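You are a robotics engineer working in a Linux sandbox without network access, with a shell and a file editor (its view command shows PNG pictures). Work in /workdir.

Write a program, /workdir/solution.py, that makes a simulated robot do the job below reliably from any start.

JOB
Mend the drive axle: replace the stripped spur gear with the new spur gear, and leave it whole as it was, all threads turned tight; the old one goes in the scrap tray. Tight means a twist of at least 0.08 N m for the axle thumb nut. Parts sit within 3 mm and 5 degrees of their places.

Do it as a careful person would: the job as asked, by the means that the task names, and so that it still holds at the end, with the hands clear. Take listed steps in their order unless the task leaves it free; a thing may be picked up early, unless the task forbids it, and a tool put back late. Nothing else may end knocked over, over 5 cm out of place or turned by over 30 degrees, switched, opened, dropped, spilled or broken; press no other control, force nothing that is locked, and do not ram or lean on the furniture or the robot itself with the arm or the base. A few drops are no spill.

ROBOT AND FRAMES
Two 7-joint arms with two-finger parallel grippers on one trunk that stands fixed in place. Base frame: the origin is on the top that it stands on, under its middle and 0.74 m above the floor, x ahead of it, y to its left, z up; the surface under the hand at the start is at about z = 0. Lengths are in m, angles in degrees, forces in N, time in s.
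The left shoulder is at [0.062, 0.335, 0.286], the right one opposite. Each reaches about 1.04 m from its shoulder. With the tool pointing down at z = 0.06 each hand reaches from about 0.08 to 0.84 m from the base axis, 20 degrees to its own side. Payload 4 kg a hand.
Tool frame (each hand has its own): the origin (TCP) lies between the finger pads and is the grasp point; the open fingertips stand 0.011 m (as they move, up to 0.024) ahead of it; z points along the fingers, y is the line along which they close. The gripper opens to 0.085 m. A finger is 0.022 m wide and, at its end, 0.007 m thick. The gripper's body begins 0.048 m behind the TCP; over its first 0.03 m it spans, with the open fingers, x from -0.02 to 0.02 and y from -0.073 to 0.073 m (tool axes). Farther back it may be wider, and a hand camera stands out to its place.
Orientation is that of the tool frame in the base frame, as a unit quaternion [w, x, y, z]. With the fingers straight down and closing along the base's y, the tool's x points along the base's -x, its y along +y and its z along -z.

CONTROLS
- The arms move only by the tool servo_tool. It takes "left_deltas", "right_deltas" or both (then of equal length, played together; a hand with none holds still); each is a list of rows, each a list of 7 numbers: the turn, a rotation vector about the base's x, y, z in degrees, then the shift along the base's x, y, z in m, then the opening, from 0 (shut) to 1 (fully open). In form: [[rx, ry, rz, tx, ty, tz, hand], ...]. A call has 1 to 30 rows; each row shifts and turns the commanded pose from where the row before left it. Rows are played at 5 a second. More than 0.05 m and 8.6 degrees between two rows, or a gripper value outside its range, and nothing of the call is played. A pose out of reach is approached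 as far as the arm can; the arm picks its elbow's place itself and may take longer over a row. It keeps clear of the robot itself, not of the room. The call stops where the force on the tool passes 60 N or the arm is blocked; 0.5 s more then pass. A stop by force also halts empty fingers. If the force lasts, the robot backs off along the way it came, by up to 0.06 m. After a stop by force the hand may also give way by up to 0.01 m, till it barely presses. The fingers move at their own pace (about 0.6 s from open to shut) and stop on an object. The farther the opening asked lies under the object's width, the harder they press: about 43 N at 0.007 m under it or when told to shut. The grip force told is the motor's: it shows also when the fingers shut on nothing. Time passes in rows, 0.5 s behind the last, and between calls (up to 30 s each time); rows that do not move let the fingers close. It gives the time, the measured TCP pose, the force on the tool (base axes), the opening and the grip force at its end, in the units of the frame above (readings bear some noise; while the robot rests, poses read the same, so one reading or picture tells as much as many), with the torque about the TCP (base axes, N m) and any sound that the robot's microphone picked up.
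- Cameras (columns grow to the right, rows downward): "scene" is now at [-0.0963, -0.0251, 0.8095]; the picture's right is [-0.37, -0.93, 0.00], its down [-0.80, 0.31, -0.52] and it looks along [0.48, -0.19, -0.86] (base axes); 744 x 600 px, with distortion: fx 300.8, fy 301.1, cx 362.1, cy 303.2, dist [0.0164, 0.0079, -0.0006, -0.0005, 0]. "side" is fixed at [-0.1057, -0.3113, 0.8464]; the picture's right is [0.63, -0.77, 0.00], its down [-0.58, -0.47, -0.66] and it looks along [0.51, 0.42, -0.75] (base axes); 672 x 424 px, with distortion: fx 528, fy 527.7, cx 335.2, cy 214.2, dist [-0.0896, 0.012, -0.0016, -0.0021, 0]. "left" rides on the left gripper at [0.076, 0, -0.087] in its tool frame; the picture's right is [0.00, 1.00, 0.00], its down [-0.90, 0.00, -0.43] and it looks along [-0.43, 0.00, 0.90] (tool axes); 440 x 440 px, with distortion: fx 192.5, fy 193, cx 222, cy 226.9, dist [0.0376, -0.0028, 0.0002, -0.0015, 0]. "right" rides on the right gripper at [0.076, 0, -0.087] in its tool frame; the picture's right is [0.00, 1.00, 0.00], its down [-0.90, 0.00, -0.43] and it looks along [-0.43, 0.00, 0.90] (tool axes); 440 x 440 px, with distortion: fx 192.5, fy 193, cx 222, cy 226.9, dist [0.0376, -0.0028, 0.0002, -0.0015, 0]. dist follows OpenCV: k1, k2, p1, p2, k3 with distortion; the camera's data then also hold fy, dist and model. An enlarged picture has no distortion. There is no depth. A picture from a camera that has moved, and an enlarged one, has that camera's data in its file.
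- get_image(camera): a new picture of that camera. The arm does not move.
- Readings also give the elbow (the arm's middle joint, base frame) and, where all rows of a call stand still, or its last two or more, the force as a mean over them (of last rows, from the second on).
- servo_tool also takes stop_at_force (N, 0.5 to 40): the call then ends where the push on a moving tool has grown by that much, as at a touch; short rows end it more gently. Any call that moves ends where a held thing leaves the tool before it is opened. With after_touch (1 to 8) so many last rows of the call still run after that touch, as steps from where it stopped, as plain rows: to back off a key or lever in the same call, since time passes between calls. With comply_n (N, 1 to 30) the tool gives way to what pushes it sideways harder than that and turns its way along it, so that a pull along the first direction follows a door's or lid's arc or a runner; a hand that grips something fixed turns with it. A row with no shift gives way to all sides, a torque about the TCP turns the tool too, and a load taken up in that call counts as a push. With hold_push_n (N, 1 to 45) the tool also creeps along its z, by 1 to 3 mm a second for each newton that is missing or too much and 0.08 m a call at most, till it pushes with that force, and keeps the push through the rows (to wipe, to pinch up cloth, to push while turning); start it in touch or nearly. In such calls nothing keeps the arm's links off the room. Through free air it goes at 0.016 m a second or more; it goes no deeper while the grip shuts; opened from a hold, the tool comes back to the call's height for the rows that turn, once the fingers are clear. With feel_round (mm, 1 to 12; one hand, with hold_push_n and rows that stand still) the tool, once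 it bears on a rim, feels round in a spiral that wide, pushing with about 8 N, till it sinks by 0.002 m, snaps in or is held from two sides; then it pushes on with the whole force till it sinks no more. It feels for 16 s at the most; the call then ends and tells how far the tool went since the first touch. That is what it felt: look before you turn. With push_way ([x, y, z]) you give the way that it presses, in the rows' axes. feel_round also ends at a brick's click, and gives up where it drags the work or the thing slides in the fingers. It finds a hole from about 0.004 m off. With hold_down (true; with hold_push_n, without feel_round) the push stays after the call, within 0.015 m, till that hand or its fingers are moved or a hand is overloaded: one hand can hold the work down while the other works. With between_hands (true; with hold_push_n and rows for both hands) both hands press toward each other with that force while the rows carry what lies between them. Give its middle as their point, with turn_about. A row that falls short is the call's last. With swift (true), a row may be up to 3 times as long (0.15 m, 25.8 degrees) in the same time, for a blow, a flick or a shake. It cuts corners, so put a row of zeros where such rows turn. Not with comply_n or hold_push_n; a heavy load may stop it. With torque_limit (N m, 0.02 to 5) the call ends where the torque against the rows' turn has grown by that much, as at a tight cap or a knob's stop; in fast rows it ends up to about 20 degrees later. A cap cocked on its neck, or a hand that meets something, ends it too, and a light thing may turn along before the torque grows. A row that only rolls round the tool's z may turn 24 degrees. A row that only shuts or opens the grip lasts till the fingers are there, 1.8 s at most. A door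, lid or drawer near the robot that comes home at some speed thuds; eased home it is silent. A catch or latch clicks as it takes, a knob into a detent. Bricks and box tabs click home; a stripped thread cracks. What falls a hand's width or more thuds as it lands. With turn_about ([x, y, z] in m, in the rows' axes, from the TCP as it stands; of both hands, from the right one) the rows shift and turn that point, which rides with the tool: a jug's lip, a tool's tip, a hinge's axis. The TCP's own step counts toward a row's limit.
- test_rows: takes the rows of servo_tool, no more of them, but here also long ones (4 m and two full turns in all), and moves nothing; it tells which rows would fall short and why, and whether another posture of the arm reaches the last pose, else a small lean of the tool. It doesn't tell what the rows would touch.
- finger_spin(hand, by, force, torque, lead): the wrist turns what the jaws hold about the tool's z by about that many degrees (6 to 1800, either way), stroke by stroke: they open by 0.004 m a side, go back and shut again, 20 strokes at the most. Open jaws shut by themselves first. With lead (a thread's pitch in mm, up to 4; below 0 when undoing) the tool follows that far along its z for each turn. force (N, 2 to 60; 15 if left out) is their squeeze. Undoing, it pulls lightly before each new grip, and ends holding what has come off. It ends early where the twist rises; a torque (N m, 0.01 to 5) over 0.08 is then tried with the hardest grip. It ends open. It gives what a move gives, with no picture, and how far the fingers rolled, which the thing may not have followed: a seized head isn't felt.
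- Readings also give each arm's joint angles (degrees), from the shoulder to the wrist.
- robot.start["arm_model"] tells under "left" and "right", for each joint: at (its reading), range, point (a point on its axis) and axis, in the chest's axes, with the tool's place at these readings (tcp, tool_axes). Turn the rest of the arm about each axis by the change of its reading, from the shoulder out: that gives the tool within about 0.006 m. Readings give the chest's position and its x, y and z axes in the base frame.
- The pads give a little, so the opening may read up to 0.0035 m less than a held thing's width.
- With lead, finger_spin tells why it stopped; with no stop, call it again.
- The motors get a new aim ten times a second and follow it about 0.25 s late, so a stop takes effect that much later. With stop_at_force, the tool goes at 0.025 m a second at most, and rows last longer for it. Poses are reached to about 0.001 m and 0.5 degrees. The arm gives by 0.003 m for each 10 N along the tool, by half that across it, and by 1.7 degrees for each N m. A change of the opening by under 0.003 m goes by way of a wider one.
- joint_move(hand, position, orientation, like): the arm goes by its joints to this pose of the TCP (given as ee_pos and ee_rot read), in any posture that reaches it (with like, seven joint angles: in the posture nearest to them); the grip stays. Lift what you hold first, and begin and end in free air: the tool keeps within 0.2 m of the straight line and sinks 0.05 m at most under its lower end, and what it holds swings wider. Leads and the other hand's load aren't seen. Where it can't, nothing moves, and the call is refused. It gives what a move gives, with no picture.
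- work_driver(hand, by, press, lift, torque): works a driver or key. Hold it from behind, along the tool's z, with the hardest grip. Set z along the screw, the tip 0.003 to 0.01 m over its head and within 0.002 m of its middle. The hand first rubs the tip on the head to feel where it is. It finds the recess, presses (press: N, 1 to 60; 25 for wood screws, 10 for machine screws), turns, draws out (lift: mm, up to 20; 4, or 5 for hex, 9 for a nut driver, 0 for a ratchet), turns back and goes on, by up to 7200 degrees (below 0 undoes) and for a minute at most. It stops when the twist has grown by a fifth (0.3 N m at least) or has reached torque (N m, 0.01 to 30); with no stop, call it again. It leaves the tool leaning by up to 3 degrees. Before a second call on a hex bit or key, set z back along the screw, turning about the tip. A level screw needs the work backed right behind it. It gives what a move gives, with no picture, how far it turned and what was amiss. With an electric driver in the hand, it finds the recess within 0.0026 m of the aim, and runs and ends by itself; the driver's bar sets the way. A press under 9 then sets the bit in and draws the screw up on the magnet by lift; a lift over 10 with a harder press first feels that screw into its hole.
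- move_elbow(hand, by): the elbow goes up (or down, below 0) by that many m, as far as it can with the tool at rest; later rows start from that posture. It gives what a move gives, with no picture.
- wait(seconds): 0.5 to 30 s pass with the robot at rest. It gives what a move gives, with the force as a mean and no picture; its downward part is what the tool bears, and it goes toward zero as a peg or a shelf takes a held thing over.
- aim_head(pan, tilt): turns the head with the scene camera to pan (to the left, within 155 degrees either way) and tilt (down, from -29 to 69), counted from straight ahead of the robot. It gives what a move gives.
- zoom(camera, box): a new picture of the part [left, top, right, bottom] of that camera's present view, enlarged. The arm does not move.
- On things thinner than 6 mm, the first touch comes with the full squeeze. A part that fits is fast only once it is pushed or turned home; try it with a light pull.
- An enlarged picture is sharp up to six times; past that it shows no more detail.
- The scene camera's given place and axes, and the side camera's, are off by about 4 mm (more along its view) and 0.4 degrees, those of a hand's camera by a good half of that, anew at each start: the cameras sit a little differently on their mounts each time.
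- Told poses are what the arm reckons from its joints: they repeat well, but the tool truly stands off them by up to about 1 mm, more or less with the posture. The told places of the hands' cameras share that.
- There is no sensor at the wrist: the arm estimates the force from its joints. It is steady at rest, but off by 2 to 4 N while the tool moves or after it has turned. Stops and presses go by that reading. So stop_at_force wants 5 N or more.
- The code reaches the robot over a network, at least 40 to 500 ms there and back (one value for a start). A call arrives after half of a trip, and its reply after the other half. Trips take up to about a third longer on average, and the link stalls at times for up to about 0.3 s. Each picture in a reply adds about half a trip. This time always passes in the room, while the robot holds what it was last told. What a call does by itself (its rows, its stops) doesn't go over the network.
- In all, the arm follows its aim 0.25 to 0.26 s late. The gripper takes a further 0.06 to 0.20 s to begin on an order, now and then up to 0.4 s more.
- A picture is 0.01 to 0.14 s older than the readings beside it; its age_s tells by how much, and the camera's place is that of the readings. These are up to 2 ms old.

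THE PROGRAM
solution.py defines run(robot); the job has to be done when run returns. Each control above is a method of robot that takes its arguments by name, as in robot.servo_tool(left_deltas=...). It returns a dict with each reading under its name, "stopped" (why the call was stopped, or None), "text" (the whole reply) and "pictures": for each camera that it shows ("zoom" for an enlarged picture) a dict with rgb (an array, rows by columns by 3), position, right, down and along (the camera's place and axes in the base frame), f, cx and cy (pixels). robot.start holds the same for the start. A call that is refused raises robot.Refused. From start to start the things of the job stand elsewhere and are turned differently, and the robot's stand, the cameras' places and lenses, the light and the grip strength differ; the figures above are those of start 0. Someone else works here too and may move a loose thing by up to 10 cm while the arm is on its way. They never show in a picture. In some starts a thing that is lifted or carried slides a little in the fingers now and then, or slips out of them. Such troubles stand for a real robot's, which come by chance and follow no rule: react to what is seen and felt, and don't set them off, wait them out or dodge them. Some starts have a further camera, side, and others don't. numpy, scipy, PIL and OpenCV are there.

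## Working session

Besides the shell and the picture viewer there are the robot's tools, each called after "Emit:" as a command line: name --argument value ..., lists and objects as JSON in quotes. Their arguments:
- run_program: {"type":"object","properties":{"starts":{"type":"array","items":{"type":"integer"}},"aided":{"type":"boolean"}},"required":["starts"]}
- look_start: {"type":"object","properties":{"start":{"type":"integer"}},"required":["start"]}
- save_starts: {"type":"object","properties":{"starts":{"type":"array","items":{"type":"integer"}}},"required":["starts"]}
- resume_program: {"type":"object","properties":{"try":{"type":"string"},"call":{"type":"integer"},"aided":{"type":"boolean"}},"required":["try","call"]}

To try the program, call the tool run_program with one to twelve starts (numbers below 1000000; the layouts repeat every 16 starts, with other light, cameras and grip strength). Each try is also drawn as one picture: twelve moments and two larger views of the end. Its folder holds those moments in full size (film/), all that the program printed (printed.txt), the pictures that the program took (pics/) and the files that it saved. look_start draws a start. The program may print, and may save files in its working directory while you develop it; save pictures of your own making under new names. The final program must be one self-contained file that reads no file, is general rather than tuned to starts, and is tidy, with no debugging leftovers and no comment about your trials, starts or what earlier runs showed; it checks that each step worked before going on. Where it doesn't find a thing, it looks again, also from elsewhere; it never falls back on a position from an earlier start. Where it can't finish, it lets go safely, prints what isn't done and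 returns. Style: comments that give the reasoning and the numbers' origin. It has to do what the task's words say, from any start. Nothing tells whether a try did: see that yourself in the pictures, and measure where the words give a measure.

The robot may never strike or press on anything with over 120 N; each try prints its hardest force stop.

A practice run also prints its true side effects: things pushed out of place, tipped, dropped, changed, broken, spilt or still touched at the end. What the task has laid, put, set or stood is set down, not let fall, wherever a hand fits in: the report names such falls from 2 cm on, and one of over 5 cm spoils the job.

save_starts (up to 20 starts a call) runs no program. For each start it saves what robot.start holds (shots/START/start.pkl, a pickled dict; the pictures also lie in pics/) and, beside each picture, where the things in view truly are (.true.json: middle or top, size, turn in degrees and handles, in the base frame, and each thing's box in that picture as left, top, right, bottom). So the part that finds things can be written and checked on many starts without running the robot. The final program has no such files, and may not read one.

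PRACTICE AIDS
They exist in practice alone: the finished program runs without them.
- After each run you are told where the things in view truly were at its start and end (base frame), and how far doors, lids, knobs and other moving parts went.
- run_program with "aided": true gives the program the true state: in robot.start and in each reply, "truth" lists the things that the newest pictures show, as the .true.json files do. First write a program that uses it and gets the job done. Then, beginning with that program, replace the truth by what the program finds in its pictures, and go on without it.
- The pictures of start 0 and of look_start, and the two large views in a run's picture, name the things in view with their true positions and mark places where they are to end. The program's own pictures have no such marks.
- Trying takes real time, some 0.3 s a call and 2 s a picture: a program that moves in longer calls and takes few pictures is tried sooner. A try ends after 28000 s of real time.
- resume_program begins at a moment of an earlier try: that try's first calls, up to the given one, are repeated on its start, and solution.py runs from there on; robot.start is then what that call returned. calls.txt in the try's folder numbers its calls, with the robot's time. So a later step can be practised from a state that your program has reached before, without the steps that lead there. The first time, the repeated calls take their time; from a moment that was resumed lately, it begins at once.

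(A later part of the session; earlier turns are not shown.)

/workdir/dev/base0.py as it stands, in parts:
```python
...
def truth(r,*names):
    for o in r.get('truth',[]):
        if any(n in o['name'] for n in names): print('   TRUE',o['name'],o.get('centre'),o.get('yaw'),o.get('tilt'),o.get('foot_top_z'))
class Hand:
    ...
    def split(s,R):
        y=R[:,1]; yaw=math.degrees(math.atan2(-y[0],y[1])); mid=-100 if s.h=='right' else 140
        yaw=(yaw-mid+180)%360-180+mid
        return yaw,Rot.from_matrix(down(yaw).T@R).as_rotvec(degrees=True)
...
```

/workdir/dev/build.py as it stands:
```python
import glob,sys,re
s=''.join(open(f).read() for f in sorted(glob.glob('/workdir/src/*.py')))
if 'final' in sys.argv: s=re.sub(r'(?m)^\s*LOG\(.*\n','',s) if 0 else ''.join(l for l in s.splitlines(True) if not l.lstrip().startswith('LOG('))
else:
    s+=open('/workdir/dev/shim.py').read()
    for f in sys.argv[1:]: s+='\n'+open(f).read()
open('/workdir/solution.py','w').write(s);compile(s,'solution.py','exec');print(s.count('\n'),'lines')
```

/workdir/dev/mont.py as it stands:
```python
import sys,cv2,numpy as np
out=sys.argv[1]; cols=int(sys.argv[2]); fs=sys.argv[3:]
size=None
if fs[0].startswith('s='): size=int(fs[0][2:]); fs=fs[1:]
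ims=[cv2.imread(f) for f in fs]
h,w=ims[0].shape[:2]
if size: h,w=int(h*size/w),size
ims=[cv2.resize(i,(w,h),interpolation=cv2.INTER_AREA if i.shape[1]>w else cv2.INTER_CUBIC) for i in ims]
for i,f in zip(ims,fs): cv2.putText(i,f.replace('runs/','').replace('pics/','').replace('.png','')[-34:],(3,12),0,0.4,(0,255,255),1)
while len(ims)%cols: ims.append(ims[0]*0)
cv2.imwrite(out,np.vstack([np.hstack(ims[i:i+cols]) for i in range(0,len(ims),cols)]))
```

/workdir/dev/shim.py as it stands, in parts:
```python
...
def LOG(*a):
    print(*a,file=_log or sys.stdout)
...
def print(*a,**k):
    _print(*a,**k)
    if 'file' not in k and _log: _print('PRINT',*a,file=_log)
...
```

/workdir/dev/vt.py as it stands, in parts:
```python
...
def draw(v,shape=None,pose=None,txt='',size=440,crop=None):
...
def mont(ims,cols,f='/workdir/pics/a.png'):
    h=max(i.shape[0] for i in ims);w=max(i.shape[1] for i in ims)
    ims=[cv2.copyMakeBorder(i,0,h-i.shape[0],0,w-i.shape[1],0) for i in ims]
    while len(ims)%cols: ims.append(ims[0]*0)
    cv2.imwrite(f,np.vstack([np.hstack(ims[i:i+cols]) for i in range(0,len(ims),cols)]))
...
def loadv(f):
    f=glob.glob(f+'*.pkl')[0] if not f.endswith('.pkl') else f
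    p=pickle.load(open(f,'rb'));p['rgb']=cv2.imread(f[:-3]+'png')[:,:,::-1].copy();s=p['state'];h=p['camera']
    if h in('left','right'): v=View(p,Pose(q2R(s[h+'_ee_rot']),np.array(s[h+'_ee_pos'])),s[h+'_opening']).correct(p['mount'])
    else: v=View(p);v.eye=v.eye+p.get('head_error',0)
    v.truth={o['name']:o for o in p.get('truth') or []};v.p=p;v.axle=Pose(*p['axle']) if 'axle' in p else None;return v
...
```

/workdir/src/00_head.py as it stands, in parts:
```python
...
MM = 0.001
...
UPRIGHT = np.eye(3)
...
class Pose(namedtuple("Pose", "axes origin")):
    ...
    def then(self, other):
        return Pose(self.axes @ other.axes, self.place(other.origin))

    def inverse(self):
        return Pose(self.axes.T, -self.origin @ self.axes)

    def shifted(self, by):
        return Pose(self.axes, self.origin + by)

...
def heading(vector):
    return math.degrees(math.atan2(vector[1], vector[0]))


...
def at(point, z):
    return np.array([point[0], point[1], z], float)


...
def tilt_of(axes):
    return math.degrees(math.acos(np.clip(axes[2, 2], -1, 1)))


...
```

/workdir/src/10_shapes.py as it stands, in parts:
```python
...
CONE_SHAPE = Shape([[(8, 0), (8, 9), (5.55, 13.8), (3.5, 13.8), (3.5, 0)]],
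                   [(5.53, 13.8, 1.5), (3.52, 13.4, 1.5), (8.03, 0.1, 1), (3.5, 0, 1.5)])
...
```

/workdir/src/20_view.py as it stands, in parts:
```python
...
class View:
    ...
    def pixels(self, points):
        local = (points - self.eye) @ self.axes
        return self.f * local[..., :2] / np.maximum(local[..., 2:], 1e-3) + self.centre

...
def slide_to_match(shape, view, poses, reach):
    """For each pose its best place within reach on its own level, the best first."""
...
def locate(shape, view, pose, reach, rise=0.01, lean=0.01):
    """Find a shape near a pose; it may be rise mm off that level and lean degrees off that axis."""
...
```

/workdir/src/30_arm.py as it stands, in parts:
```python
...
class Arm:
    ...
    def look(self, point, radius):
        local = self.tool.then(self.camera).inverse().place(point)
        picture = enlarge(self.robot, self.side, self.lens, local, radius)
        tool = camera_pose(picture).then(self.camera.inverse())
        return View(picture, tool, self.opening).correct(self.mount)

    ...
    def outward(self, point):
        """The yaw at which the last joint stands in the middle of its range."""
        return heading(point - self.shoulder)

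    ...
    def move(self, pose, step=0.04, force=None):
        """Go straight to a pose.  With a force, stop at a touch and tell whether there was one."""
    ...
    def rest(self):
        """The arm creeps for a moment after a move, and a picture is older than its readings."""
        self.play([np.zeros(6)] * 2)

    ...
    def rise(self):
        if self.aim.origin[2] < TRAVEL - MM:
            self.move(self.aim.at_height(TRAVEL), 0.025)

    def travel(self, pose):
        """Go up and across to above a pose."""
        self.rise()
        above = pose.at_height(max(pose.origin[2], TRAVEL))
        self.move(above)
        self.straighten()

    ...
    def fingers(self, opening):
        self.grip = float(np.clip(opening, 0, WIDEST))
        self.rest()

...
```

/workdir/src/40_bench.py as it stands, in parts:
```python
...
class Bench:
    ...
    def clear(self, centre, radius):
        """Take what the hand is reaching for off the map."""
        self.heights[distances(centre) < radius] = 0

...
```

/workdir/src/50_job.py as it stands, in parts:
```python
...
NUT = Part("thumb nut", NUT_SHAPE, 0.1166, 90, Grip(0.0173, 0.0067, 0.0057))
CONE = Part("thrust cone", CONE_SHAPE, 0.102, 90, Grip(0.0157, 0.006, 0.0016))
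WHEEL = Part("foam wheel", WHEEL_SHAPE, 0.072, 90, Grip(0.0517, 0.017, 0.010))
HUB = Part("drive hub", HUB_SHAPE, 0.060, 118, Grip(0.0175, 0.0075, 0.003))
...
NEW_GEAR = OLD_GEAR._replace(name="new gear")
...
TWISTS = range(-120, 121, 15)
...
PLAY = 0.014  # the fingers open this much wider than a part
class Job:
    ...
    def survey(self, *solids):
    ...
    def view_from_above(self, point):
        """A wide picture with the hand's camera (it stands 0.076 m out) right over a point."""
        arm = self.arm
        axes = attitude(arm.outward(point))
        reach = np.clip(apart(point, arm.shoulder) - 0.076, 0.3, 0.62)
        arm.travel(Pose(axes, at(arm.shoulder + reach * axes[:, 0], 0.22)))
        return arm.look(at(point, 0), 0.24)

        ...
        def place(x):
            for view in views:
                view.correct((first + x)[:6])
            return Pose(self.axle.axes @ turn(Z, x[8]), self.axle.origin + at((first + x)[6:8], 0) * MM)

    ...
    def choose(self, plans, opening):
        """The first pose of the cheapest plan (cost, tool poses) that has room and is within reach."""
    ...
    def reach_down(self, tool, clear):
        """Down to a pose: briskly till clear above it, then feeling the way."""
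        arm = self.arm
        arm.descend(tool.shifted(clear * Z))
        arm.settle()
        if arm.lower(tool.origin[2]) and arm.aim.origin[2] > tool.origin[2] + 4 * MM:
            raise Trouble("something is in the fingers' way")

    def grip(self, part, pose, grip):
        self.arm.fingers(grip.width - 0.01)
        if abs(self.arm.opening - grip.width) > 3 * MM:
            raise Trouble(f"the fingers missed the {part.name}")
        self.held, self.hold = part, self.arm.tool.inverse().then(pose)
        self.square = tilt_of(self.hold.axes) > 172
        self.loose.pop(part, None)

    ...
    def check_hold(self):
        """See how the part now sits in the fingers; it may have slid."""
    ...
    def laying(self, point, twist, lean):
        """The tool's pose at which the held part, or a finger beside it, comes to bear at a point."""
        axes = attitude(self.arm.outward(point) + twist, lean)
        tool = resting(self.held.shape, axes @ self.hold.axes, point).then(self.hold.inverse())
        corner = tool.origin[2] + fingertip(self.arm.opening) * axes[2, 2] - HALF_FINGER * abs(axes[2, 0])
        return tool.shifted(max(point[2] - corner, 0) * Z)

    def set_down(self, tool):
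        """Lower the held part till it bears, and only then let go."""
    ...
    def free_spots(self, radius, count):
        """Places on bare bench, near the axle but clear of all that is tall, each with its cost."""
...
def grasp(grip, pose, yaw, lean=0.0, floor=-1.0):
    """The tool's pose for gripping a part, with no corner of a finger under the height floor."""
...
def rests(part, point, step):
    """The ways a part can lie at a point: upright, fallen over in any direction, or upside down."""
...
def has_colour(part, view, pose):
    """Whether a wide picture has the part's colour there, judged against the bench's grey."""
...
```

View /workdir/runs/013_start14/film.png

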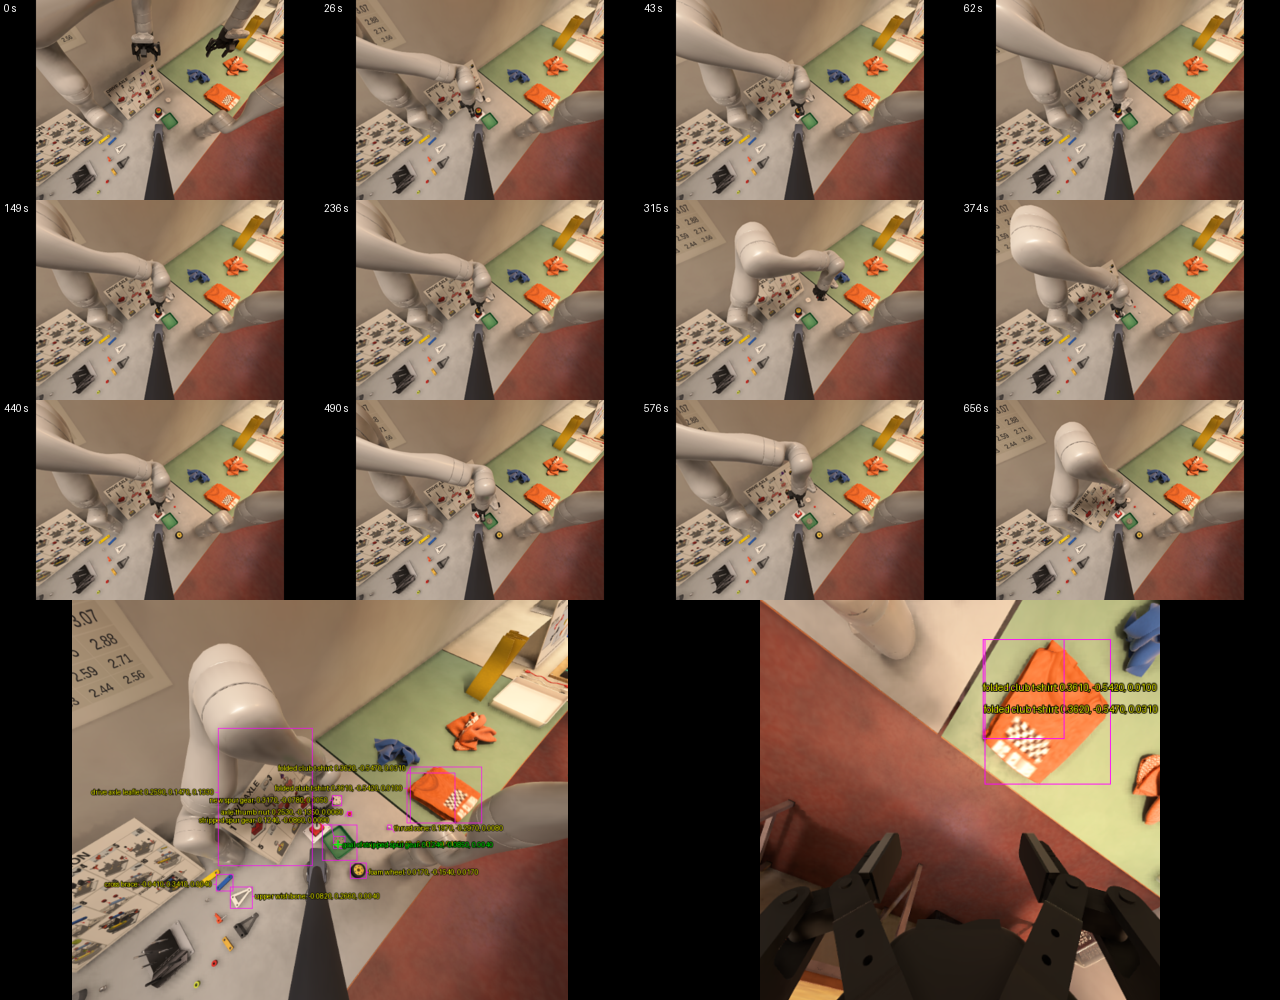

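```bash
cd /workdir; cat dev/vt.py; python dev/mont.py pics/a.png 2 runs/013_start14/v219_views_about.png runs/013_start14/v232_views_about.png; tail -25 runs/013_start14/log.txt | cut -c1-250
```

```text
import pickle,glob,sys,time
for f in sorted(glob.glob('/workdir/src/*.py')): exec(compile(open(f).read(),f,'exec'))
def q2R(q): return Rotation.from_quat([q[1],q[2],q[3],q[0]]).as_matrix()
def load(f,h='right'):
    p=pickle.load(open(f,'rb'));s=p.get('state')
    v=View(p,Pose(q2R(s[h+'_ee_rot']),np.array(s[h+'_ee_pos'])),s[h+'_opening']) if s else View(p)
    v.truth={o['name']:o for o in p.get('truth') or []};return v
def draw(v,shape=None,pose=None,txt='',size=440,crop=None):
    im=(255*(v.rgb[:,:,::-1]/255.)**0.7).astype('uint8');o=np.zeros(2)
    if crop:
        c=np.clip(v.pixels(middle_of(shape,pose)),crop,v.size-crop).astype(int);o=c-crop;im=im[o[1]:o[1]+2*crop,o[0]:o[0]+2*crop]
    k=size/im.shape[1];im=cv2.resize(im,None,fx=k,fy=k,interpolation=cv2.INTER_CUBIC if k>1 else cv2.INTER_AREA)
    if shape is not None:
        _,px,n,w=v.expected(shape,pose)
        if len(px):
            c=v.nearest_edges(px,n,1.0)[1]
            for p,ci in zip(px,c): cv2.circle(im,tuple(np.round(((p-o+.5)*k-.5)*16).astype(int).tolist()),16,(0,255,0) if ci>.4 else (255,0,0),-1,cv2.LINE_AA,4)
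    cv2.putText(im,txt,(3,14),0,0.45,(0,0,0),3);cv2.putText(im,txt,(3,14),0,0.45,(0,255,255),1);return im
def mont(ims,cols,f='/workdir/pics/a.png'):
    h=max(i.shape[0] for i in ims);w=max(i.shape[1] for i in ims)
    ims=[cv2.copyMakeBorder(i,0,h-i.shape[0],0,w-i.shape[1],0) for i in ims]
    while len(ims)%cols: ims.append(ims[0]*0)
    cv2.imwrite(f,np.vstack([np.hstack(ims[i:i+cols]) for i in range(0,len(ims),cols)]))
np.set_printoptions(precision=2,suppress=True,linewidth=180)
LOG=print
def loadv(f):
    f=glob.glob(f+'*.pkl')[0] if not f.endswith('.pkl') else f
    p=pickle.load(open(f,'rb'));p['rgb']=cv2.imread(f[:-3]+'png')[:,:,::-1].copy();s=p['state'];h=p['camera']
    if h in('left','right'): v=View(p,Pose(q2R(s[h+'_ee_rot']),np.array(s[h+'_ee_pos'])),s[h+'_opening']).correct(p['mount'])
    else: v=View(p);v.eye=v.eye+p.get('head_error',0)
    v.truth={o['name']:o for o in p.get('truth') or []};v.p=p;v.axle=Pose(*p['axle']) if 'axle' in p else None;return v
def views_for(run,tag):
    out=[];last=None
    for l in open(f'runs/{run}/log.txt'):
        if ' zoom ' in l: last=int(l.split()[0][1:])
        elif l.startswith(tag): out.append(f'runs/{run}/v{last:03d}_')
    return out
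  #281 zoom left study
pick thrust cone [(0.2, 0, 0), (0.14, 90, 132), (0.16, 90, -17), (0.1, 90, -107), (0.12, 180, -72)]
  #282 zoom scene views_about
search thrust cone [(0.87, array([113., 326.,   8.]), 90), (0.79, array([125., 319.,   8.]), 90), (0.74, array([479., -39.,   8.]), 90)]
  #283 zoom scene survey
tray 0.51 [126. -86.   0.]
PRINT Trying again: the place is out of reach.
  #284 rest t 638.0 [390.  -49.7  81.7] F [1.0, 2.1, 0.5] o 0.0435 g 0.1 j [49 40  1 92 -1 47 31] |  
  #285 rest t 639.2 [390.  -49.8  81.7] F [0.9, 2.1, 0.7] o 0.0504 g 0.1 j [49 40  1 92 -1 47 31] |  
  #286 move t 640.6 [390.5 -49.7 177.9] F [-0.6, 1.5, -0.3] o 0.0504 g 0.1 j [50 33  2 86 -2 61 32] |  
  #287 zoom scene survey
tray 0.51 [126. -86.   0.]
choose 4.1 [(30, -12, 22.5)]
  #288 rest t 643.2 [390.1 -49.8 177.1] F [-0.4, 1.9, -0.3] o 0.0435 g 0.0 j [50 33  2 86 -2 61 32] |  
  #289 move t 645.5 [232.9   6.  177.6] F [0.7, 1.5, 0.0] o 0.0435 g 0.1 j [ 64  24  10 103 -10  64 -18] |  
  #290 move t 646.9 [233.    6.1  82.6] F [0.6, 1.4, 0.3] o 0.0435 g 0.1 j [ 64  34   9 109 -13  49 -14] |  
  #291 rest t 647.9 [233.1   5.9  83.1] F [0.4, 1.3, 0.3] o 0.0435 g 0.2 j [ 64  34   9 109 -13  49 -14] |  
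  #292 zoom left study
pick thrust cone [(0.49, 90, 45), (0.39, 90, -133), (0.41, 90, 38), (0.26, 180, -26), (0.17, 0, -94)]
choose 40.0 [(109, 0, 55.0)]
  #293 rest t 649.8 [233.1   5.9  83.1] F [0.9, 1.2, 0.3] o 0.0297 g 0.1 j [ 64  34   9 109 -13  49 -14] |  
  #294 move t 651.2 [232.9   5.8 178.5] F [-0.1, 2.1, -1.0] o 0.0297 g 0.1 j [ 64  24  10 103 -10  64 -18] |  
  #295 move t 654.3 [224.8  -5.5 177.8] F [-0.7, 1.1, 0.4] o 0.0297 g 0.0 j [ 86  19  28 112 -11  51 -96] |  
  #296 move t 656.3 [224.7  -4.6  53.8] F [-0.7, 1.1, 2.8] o 0.0297 g 0.7 j [ 78  33  20 120 -22  30 -87] | stopped in row 6 (left hand): the force on the tool passed its limit at 60 N (the readings are from after the stop); the commanded pose is now
PRINT Stopped, as the arm did not get there (stopped in row 6 (left hand): the force on the tool passed its limit at 60 N (the readings are from after the stop); the commanded pose is now the measured one). Not done: drop thrust cone; right thrust co
```

View /workdir/pics/a.png

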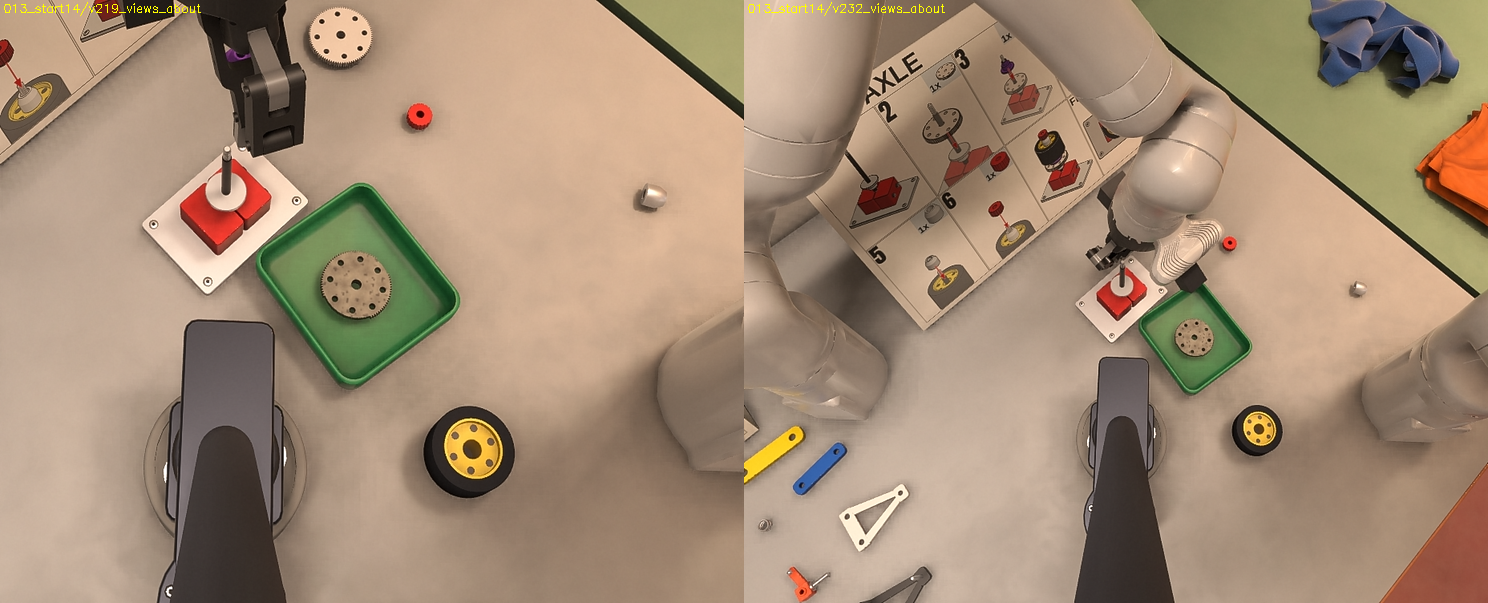

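```bash
cd /workdir; cat > dev/t5.py <<'E'
exec(open('dev/vt.py').read())
v=loadv('runs/013_start14/v219_')
c=np.array([.197,-.297,0])
t=time.time()
r=slide_to_match(CONE_SHAPE,v,rests(CONE,c,30),0.02)
ims=[]
for pose,s in r[:4]:
    f=locate(CONE_SHAPE,v,pose,4*MM);print(round(s,2),round(f.match,2),tilt_of(f.pose.axes),heading(f.pose.axes[:,2]),has_colour(CONE,v,f.pose))
    ims.append(draw(v,CONE_SHAPE,f.pose,crop=30,size=300))
red, green, blue = cv2.split(cv2.GaussianBlur(np.log(v.rgb.astype(np.float32) + 10), (0, 0), 1.5))
g=green-(red+blue)/2;print(np.median(g),g[230,350],g[260,300],g[330,380],g[200,340])
ims.append(cv2.cvtColor(cv2.resize(np.clip((g-np.median(g))*400,0,255).astype('uint8'),(372,300)),cv2.COLOR_GRAY2BGR))
mont(ims,5)
E
python dev/t5.py
```

```text
0.47 0.39 4.309654522880066e-05 85.5098988652312 True
0.46 0.49 89.99997649527744 -169.94087540856418 True
0.44 0.35 179.99977686596765 -15.347676076464397 True
0.44 0.49 90.0002020449002 -146.06687596353726 True
-0.002380848 0.2915187 0.2987671 0.39061308 0.6780915
```

View /workdir/pics/a.png

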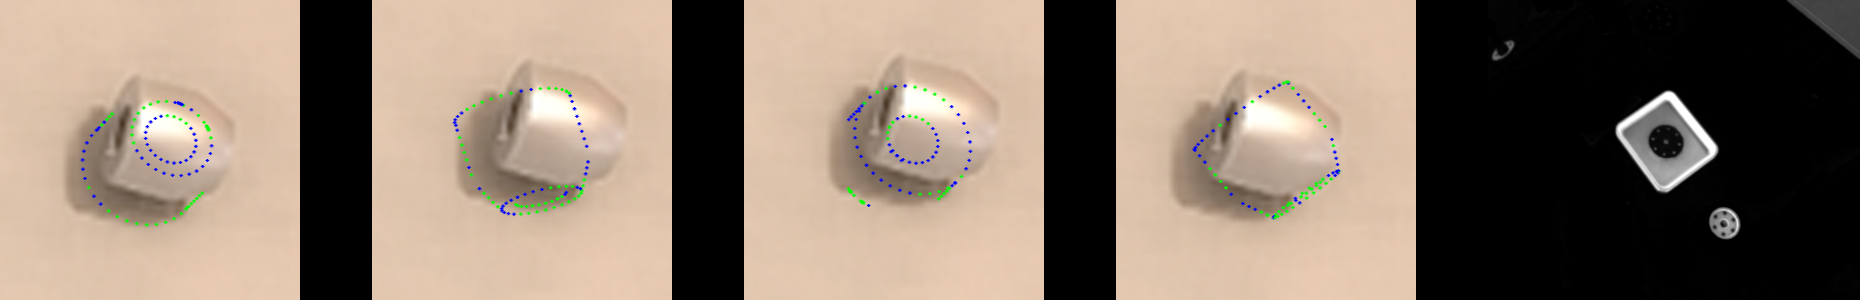

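```bash
cd /workdir; ls runs/012_start2 | grep state08; tail -3 runs/013_start14/calls.txt | cut -c1-150; cat > dev/probe_tumble.py <<'E'
_steps3=Job.steps
TN={NUT:'axle thumb nut',CONE:'thrust cone',WHEEL:'foam wheel',HUB:'drive hub',NEW_GEAR:'new spur gear'}
def _drop(j,part,lean,z):
    a=j.arm;pose=j.loose[part]
    j.survey(pose.place(part.shape.hull)).clear(pose.origin,0.04)
    c=np.array(j.robot.truth[TN[part]][0]);pose=Pose(UPRIGHT,at(c,0))
    tool=j.choose([(0,[grasp(part.grip,pose,a.outward(c)+t,-40,part.grip.waist-part.grip.depth)]) for t in TWISTS],part.grip.width+PLAY)
    a.fingers(part.grip.width+PLAY);a.travel(tool);j.reach_down(tool,part.shape.height+4*MM);j.grip(part,pose,part.grip);a.rise();j.check_hold()
    tool=j.choose([(c,[j.laying(spot,t,lean).shifted(z*Z)]) for c,spot in j.free_spots(0.05,8) for t in TWISTS],0.06)
    a.travel(tool);j.set_down(tool)
    j.survey();LOG('DROPPED',part.name,j.robot.truth[TN[part]])
    c=np.array(j.robot.truth[TN[part]][0])
    a.fingers(part.grip.width+2*PLAY)
    for t in (-50,0,50):
        above=grasp(part.grip,Pose(UPRIGHT,at(c,0)),a.outward(c)+t).shifted((0.045+part.shape.radius)*Z)
        if t==-50: a.travel(above)
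        a.move(above);a.rest();a.look(c,part.shape.radius+0.022)
    j.view_from_above(c)
def _steps4(j):
    _steps3(j)
    return [('drop '+p.name,lambda *a:_drop(j,*a),p,l,z) for p,l,z in [(CONE,50,0),(HUB,54,0),(NUT,50,0),(WHEEL,50,0)]]+[('end',lambda:None)]
Job.steps=_steps4
E
python dev/build.py runs/012_start2/state08*.py dev/probe_tumble.py
```

```text
state08_call169.py
294 651.2 s servo_tool
295 654.3 s servo_tool
296 656.3 s servo_tool
1426 lines
```

Emit:
resume_program --try "012_start2" --call 169 --aided true

```text
start 2: the program ran to its end; ended at 649 s after 80 calls; force stops 0; side effects: ax nut is still touched; picture: runs/014_start2/film.png
truly, at the start (base frame, m): new spur gear middle [0.282, -0.051, 0.005], turned -91.0 degrees; foam wheel middle [0.277, -0.12, 0.089], turned -90.0 degrees; thrust cone middle [0.277, -0.12, 0.109], turned -90.0 degrees; axle thumb nut middle [0.277, -0.12, 0.122], turned -90.0 degrees; stripped spur gear middle [0.277, -0.12, 0.055], turned -90.0 degrees; scrap top [0.28, -0.235, 0.004], turned -19.0 degrees; drive axle leaflet middle [0.508, 0.003, 0.133], turned -85.0 degrees; scrap tray middle [0.28, -0.235, 0.013], turned -19.0 degrees
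truly, at the end (base frame, m): new spur gear middle [0.282, -0.051, 0.005], turned -91.0 degrees; drive hub middle [-0.032, -0.16, 0.009], turned 79.0 degrees; foam wheel middle [0.219, 0.024, 0.017], turned -90.0 degrees; thrust cone middle [0.069, -0.146, 0.007], turned 57.0 degrees; axle thumb nut middle [-0.047, -0.219, 0.162], turned 162.0 degrees; stripped spur gear middle [0.282, -0.236, 0.009], turned -35.0 degrees; scrap top [0.28, -0.235, 0.004], turned -19.0 degrees; scrap tray middle [0.28, -0.235, 0.013], turned -19.0 degrees; folded club t-shirt middle [0.02, -0.642, 0.031], turned -89.0 degrees; blue pit towel middle [0.291, -0.687, 0.021], its own corners [[0.255, -0.649, 0.001], [0.205, -0.758, 0.002], [0.441, -0.692, 0.001], [0.302, -0.578, 0.001]], 26% lying open; folded club t-shirt middle [0.023, -0.638, 0.01], turned -91.0 degrees
Trying again: the arm did not get there (out of reach).
Traceback (most recent call last):
  File "solution.py", line 1371, in run
    try: _run(Proxy(robot))
         ~~~~^^^^^^^^^^^^^^
  File "solution.py", line 1320, in run
    job.persist(*steps[0][1:])
    ~~~~~~~~~~~^^^^^^^^^^^^^^^
  File "solution.py", line 1383, in _persist2
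    return _persist(j,step,*parts)
  File "solution.py", line 1259, in persist
    return step(*parts)
  File "solution.py", line 1425, in <lambda>
    return [('drop '+p.name,lambda *a:_drop(j,*a),p,l,z) for p,l,z in [(CONE,50,0),(HUB,54,0),(NUT,50,0),(WHEEL,50,0)]]+[('end',lambda:None)]
                                      ~~~~~^^^^^^
  File "solution.py", line 1408, in _drop
    a=j.arm;pose=j.loose[part]
                 ~~~~~~~^^^^^^
KeyError: Part(name='thumb nut', shape=<<run_path>.Shape object at 0x7ffaf6618440>, seat=0.1166, lying=90, grip=Grip(width=0.0173, waist=0.0067, depth=0.0057))
```

```bash
cd /workdir; grep -v " rest t\| settle t\|^tray" runs/014_start2/log.txt | sed 's/  */ /g' | cut -c1-230 | sed -n 10,100p; ls runs/014_start2/*drop*.png;  python dev/mont.py pics/a.png 4 s=400 runs/014_start2/v*drop.png runs/014_start2/v*check_hold.png
```

```text
===== drop thrust cone
 #175 zoom scene survey
choose 0 [(0, -40, 0.0)]
 #177 move t 496.0 [180.3 -55.1 177.4] F [-3.8, -1.4, 0.4] o 0.0296 g 0.0 j [ 77 50 10 67 -5 103 5] | 
 #178 move t 502.1 [181.1 -55.3 47.9] F [-0.5, -0.6, 2.2] o 0.0296 g 0.1 j [77 61 10 71 -6 89 6] | 
 #181 move t 507.2 [180.2 -55.1 29.7] F [0.1, 1.2, -0.1] o 0.0296 g 0.1 j [77 62 9 71 -7 88 6] | 
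 #183 move t 510.5 [180.1 -54.9 177.7] F [-0.8, 0.8, -0.9] o 0.0157 g 41.7 j [ 77 50 10 67 -5 104 5] | 
 #184 zoom left check_hold
 TRUE thrust cone [0.178, -0.048, 0.155] -99.0 0
hold thrust cone 0.86 [13.08 -0.54 27.95] was [13.49 -0.13 27.21] axis [-36.88 0.56] False
 #185 zoom scene survey
choose 8.2 [(-62, 50, 0.0)]
 #186 move t 518.2 [ 74.6 -140.8 177. ] F [-0.5, -0.9, -7.3] o 0.0157 g 42.0 j [ 30 42 -42 109 -37 40 118] | 
 #187 move t 523.7 [ 73.9 -140.7 59. ] F [0.3, -0.3, 0.8] o 0.0157 g 42.5 j [ 31 59 -40 111 -38 26 130] | 
 #188 move t 528.4 [ 74.2 -141. 24.1] F [1.6, -0.6, 3.1] o 0.0157 g 42.2 j [ 31 65 -40 110 -37 23 132] | stopped in row 20 (left hand): the force on the tool changed by as much as was asked; the commanded pose now lies on the row'
 #190 move t 532.0 [ 74.1 -141. 178.1] F [-0.9, 1.5, -1.5] o 0.0296 g 0.1 j [ 30 42 -42 110 -38 40 118] | 
 #191 zoom scene survey
 TRUE thrust cone [0.069, -0.146, 0.007] 57.0 180
DROPPED thrust cone ([0.069, -0.146, 0.007], 57.0, 180)
 #193 move t 537.0 [ 69.5 -147. 178.4] F [-0.5, 2.7, 4.8] o 0.0435 g 0.0 j [85 30 -6 91 4 59 47] | 
 #194 move t 538.3 [ 69.1 -146.3 82.1] F [-1.5, 0.3, 5.0] o 0.0435 g 0.2 j [86 38 -4 98 4 45 47] | 
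 #196 zoom left _drop
 #197 move t 541.7 [ 69.4 -146.2 81.6] F [1.4, 0.9, 4.2] o 0.0435 g 0.1 j [94 38 8 98 -8 44 7] | 
 #199 zoom left _drop
 #200 move t 545.3 [ 69.3 -146.4 81.9] F [2.7, 2.1, 5.2] o 0.0435 g 0.0 j [103 39 22 99 -20 46 -32] | 
 #202 zoom left _drop
 #203 move t 548.2 [ 69.8 -146. 178.1] F [3.5, 0.6, 4.7] o 0.0435 g 0.1 j [106 31 26 93 -15 60 -36] | 
 #204 move t 550.3 [ 68.1 -70.1 219.9] F [3.5, 0.7, 4.5] o 0.0435 g 0.3 j [ 99 18 14 103 -5 60 6] | 
 #205 zoom left view_from_above
===== drop drive hub
 #206 zoom scene survey
choose 0 [(0, -40, 0.0)]
 #208 move t 556.9 [351.5 8.3 179. ] F [1.5, 2.2, 6.2] o 0.0317 g 0.1 j [ 59 56 27 58 -14 110 13] | 
 #209 move t 562.6 [351.3 9.1 53.4] F [-2.8, 1.2, 1.8] o 0.0317 g 0.1 j [ 59 65 25 63 -17 97 14] | 
 #213 move t 569.5 [350. 6.9 32.7] F [-0.3, 0.9, 4.7] o 0.0317 g 0.1 j [ 59 66 25 64 -17 93 13] | 
 #214 move t 570.4 [349.8 6.9 33.5] F [0.7, 0.2, 3.1] o 0.0317 g 0.0 j [ 59 66 25 64 -17 93 13] | 
 #216 move t 573.9 [351.1 8.6 178.1] F [2.4, 1.0, -1.9] o 0.0176 g 44.0 j [ 59 56 26 58 -14 110 13] | 
 #217 zoom left check_hold
 TRUE drive hub [0.346, 0.014, 0.155] -74.0 1
 TRUE drive axle leaflet [0.513, 0.004, 0.133] -84.0 0
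hold drive hub 0.8 [15.21 -0.4 30.31] was [15.63 -0.36 30.41] axis [-36.34 -0.89] False
 #218 zoom scene survey
 TRUE drive hub [0.346, 0.015, 0.155] -74.0 1
choose 9.6 [(-78, 54, 0.0)]
 #219 move t 582.1 [ -13.1 -165.1 178.1] F [-1.7, -0.4, -10.4] o 0.0176 g 44.3 j [ 54 48 -27 92 -38 63 125] | 
 #220 move t 587.6 [ -13. -165.8 60.1] F [0.7, -1.9, 1.2] o 0.0176 g 44.4 j [ 54 61 -26 92 -37 53 134] | 
 #221 move t 592.6 [ -14. -165.4 22.9] F [-2.0, 2.4, 3.0] o 0.0176 g 44.7 j [ 54 65 -25 92 -38 50 137] | stopped in row 21 (left hand): the force on the tool changed by as much as was asked; the commanded pose now lies on the row'
 #223 move t 596.3 [ -13.3 -164.7 178.6] F [-0.2, 1.1, -1.1] o 0.0312 g 0.0 j [ 53 48 -28 92 -37 62 124] | 
 #224 zoom scene survey
 TRUE drive hub [-0.032, -0.16, 0.009] 79.0 117
DROPPED drive hub ([-0.032, -0.16, 0.009], 79.0, 117)
 #226 move t 602.3 [ -31.3 -159.6 177.5] F [1.3, 2.1, 5.6] o 0.0451 g 0.0 j [103 32 4 87 -2 61 52] | 
 #227 move t 604.4 [ -31.1 -161.1 89. ] F [-0.5, 2.6, 3.3] o 0.0451 g 0.2 j [103 39 4 93 -3 48 53] | 
 #229 zoom left _drop
 #230 move t 607.8 [ -31.4 -160.7 88.7] F [2.8, 2.6, 8.2] o 0.0451 g 0.2 j [108 40 13 93 -11 48 10] | 
 #232 zoom left _drop
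 #233 move t 611.3 [ -31.3 -160.5 88.5] F [5.2, 2.7, 7.5] o 0.0451 g 0.0 j [108 40 12 93 -11 48 -41] | 
 #235 zoom left _drop
 #236 move t 614.3 [ -31.1 -160.5 179. ] F [4.0, 4.3, 5.6] o 0.0451 g 0.1 j [108 32 13 87 -8 61 -43] | 
 #237 move t 616.4 [-17.5 -86. 221. ] F [2.5, 1.6, 5.6] o 0.0451 g 0.0 j [100 20 0 98 0 62 0] | 
 #238 zoom left view_from_above
===== drop thumb nut
 #239 zoom scene survey
choose 0 [(119, -40, 4.6)]
 #241 move t 624.8 [ 164.7 -134.1 178.8] F [3.2, 2.9, 4.9] o 0.0312 g 0.1 j [ 68 31 22 109 -62 62 -50] | 
 #242 move t 631.0 [ 164.3 -134.3 41.8] F [1.5, 0.0, 2.3] o 0.0312 g 0.1 j [ 63 48 16 113 -77 53 -27] | 
 #243 move t 633.3 [ 164.5 -134.6 26.8] F [-0.2, 0.8, -0.2] o 0.0312 g 0.1 j [ 63 50 15 113 -79 53 -25] | 
 #245 move t 636.9 [ 163.6 -133.8 178.3] F [0.5, -0.6, -2.5] o 0.0173 g 45.5 j [ 68 31 22 109 -62 62 -50] | 
 #246 zoom left check_hold
 TRUE axle thumb nut [0.157, -0.141, 0.157] -139.0 0
hold thumb nut 0.5 [12.13 -0.54 23.07] was [ 9.72 -0.04 26.82] axis [-39.23 0.39] False
 #247 zoom scene survey
choose 12.9 [(77, 50, 0.0)]
 #248 move t 647.4 [ -64. -214.4 177.8] F [2.1, -1.4, 0.0] o 0.0173 g 45.1 j [ 97 54 -48 72 65 93 -134] | ["left hand out of reach, approached as far as the arm can: row 18 (row 18: the arm would meet the robot's body; short by 0.
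PRINT Trying again: the arm did not get there (out of reach).
PRINT Traceback (most recent call last):
 File "solution.py", line 1371, in run
 try: _run(Proxy(robot))
 ~~~~^^^^^^^^^^^^^^
 File "solution.py", line 1320, in run
 job.persist(*steps[0][1:])
 ~~~~~~~~~~~^^^^^^^^^^^^^^^
 File "solution.py", line 1383, in _persist2
 return _persist(j,step,*parts)
 File "solution.py", line 1259, in persist
 return step(*parts)
 File "solution.py", line 1425, in <lambda>
 return [('drop '+p.name,lambda *a:_drop(j,*a),p,l,z) for p,l,z in [(CONE,50,0),(HUB,54,0),(NUT,50,0),(WHEEL,50,0)]]+[('end',lambda:None)]
 ~~~~~^^^^^^
 File "solution.py", line 1408, in _drop
 a=j.arm;pose=j.loose[part]
runs/014_start2/v196__drop.png
runs/014_start2/v199__drop.png
runs/014_start2/v202__drop.png
runs/014_start2/v229__drop.png
runs/014_start2/v232__drop.png
runs/014_start2/v235__drop.png
```

View /workdir/pics/a.png

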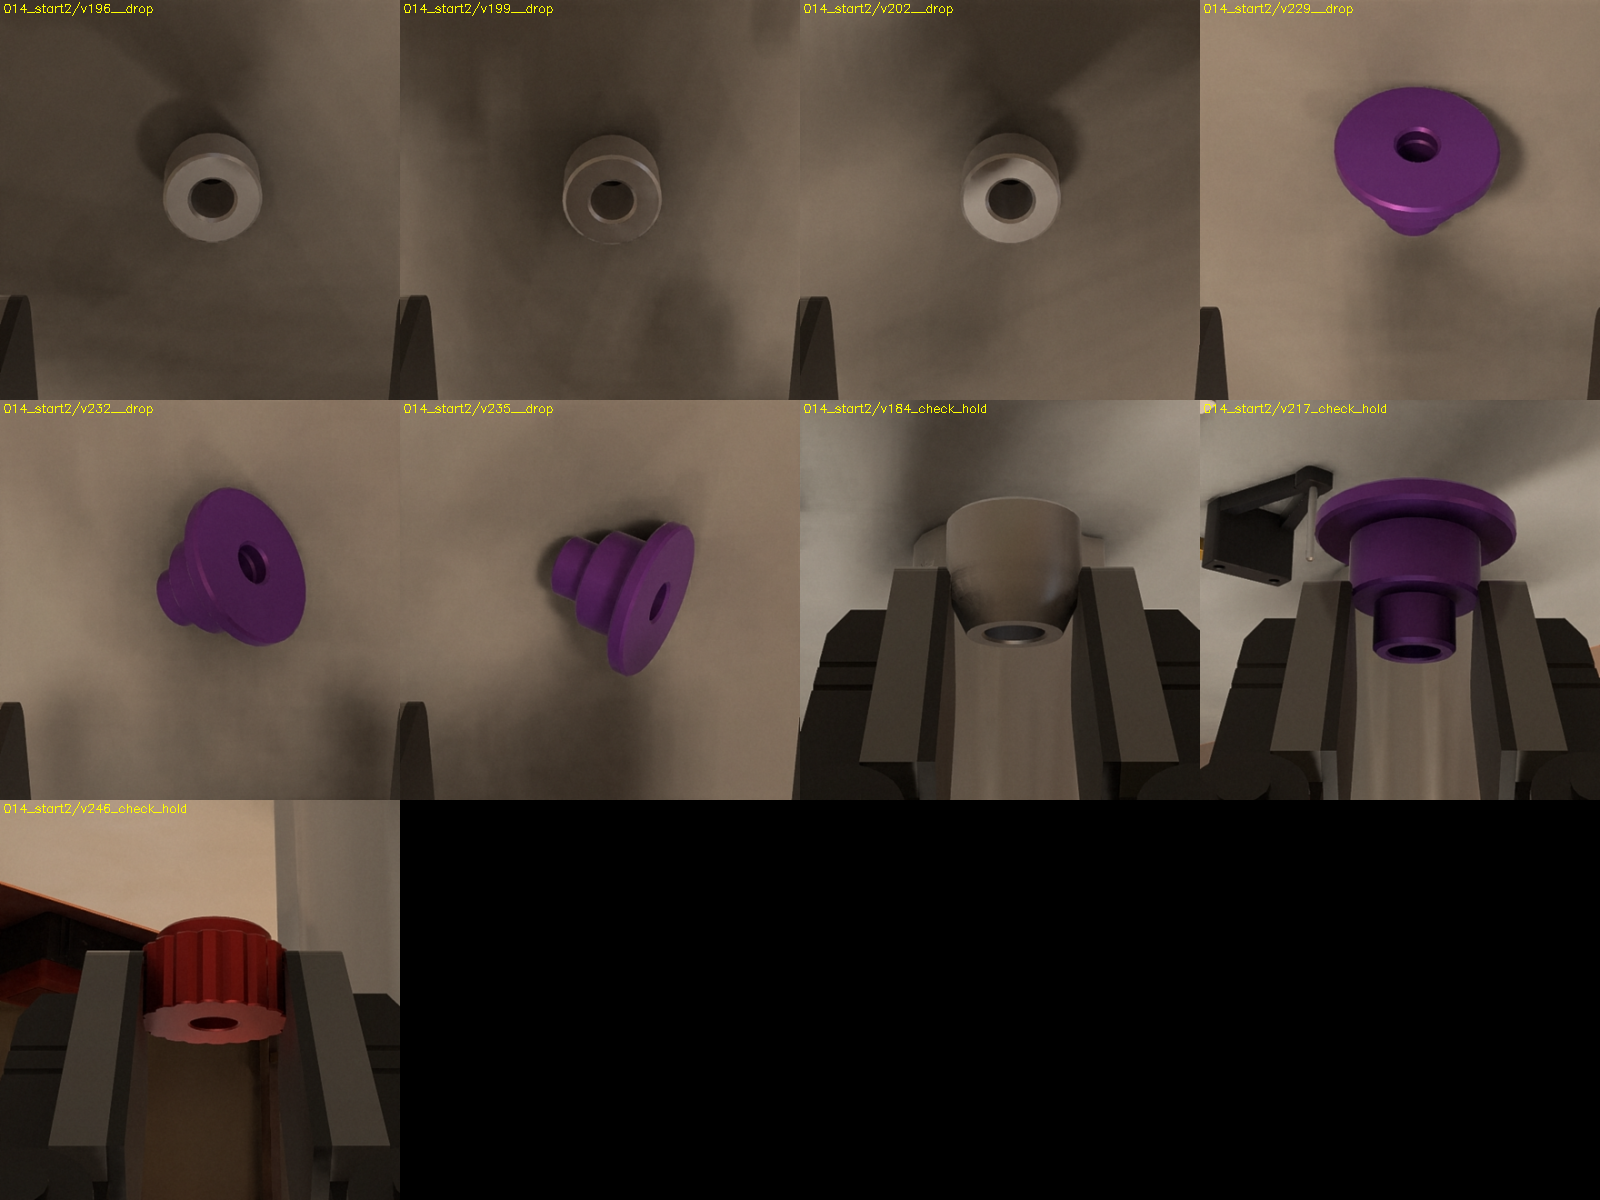

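```bash
cd /workdir; cat > dev/t6.py <<'E'
exec(open('dev/vt.py').read())
ims=[]
for n,part,org,ln in [(184,CONE,[13.08,-0.54,27.95],-40),(217,HUB,[15.21,-0.4,30.31],-40),(246,NUT,[11.5,-0.5,25],-40)]:
    v=loadv(f'runs/014_start2/v{n}_')
    pose=Pose(UPRIGHT,v.tool.place(np.array(org)*MM))
    f=locate(part.shape,v,pose,4*MM,rise=3);print(f.match,v.tool.inverse().then(f.pose).origin/MM,f.pose.origin/MM)
    # rectify on the plane through the axis facing the camera
    w=v.eye-f.pose.origin;w[2]=0;w/=np.linalg.norm(w);u=np.cross(Z,w)
    r=np.arange(-16,16,0.0625);z=np.arange(24,-4,-0.0625)
    P=f.pose.origin+(r[None,:,None]*u+z[:,None,None]*Z)*MM
    im=cv2.remap((255*(v.rgb[:,:,::-1]/255.)**0.6).astype('uint8'),v.pixels(P).astype('float32'),None,cv2.INTER_CUBIC)
    for o in part.shape.outlines:
        for s in(1,-1):
            for a,b in o: cv2.circle(im,(int((s*a+16)*16),int((24-b)*16)),2,(0,255,0),-1)
    ims+=[draw(v,part.shape,f.pose,crop=130,size=448),im]
mont(ims[::2]+ims[1::2],3)
E
python dev/t6.py
```

```text
0.877556321809677 [13.13 -0.41 27.86] [178.06 -47.26 147.93]
0.7714204136321534 [16.03 -0.06 29.85] [346.47  13.89 144.95]
0.44311344347313686 [12.7   1.77 22.63] [ 161.12 -138.26  152.79]
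```

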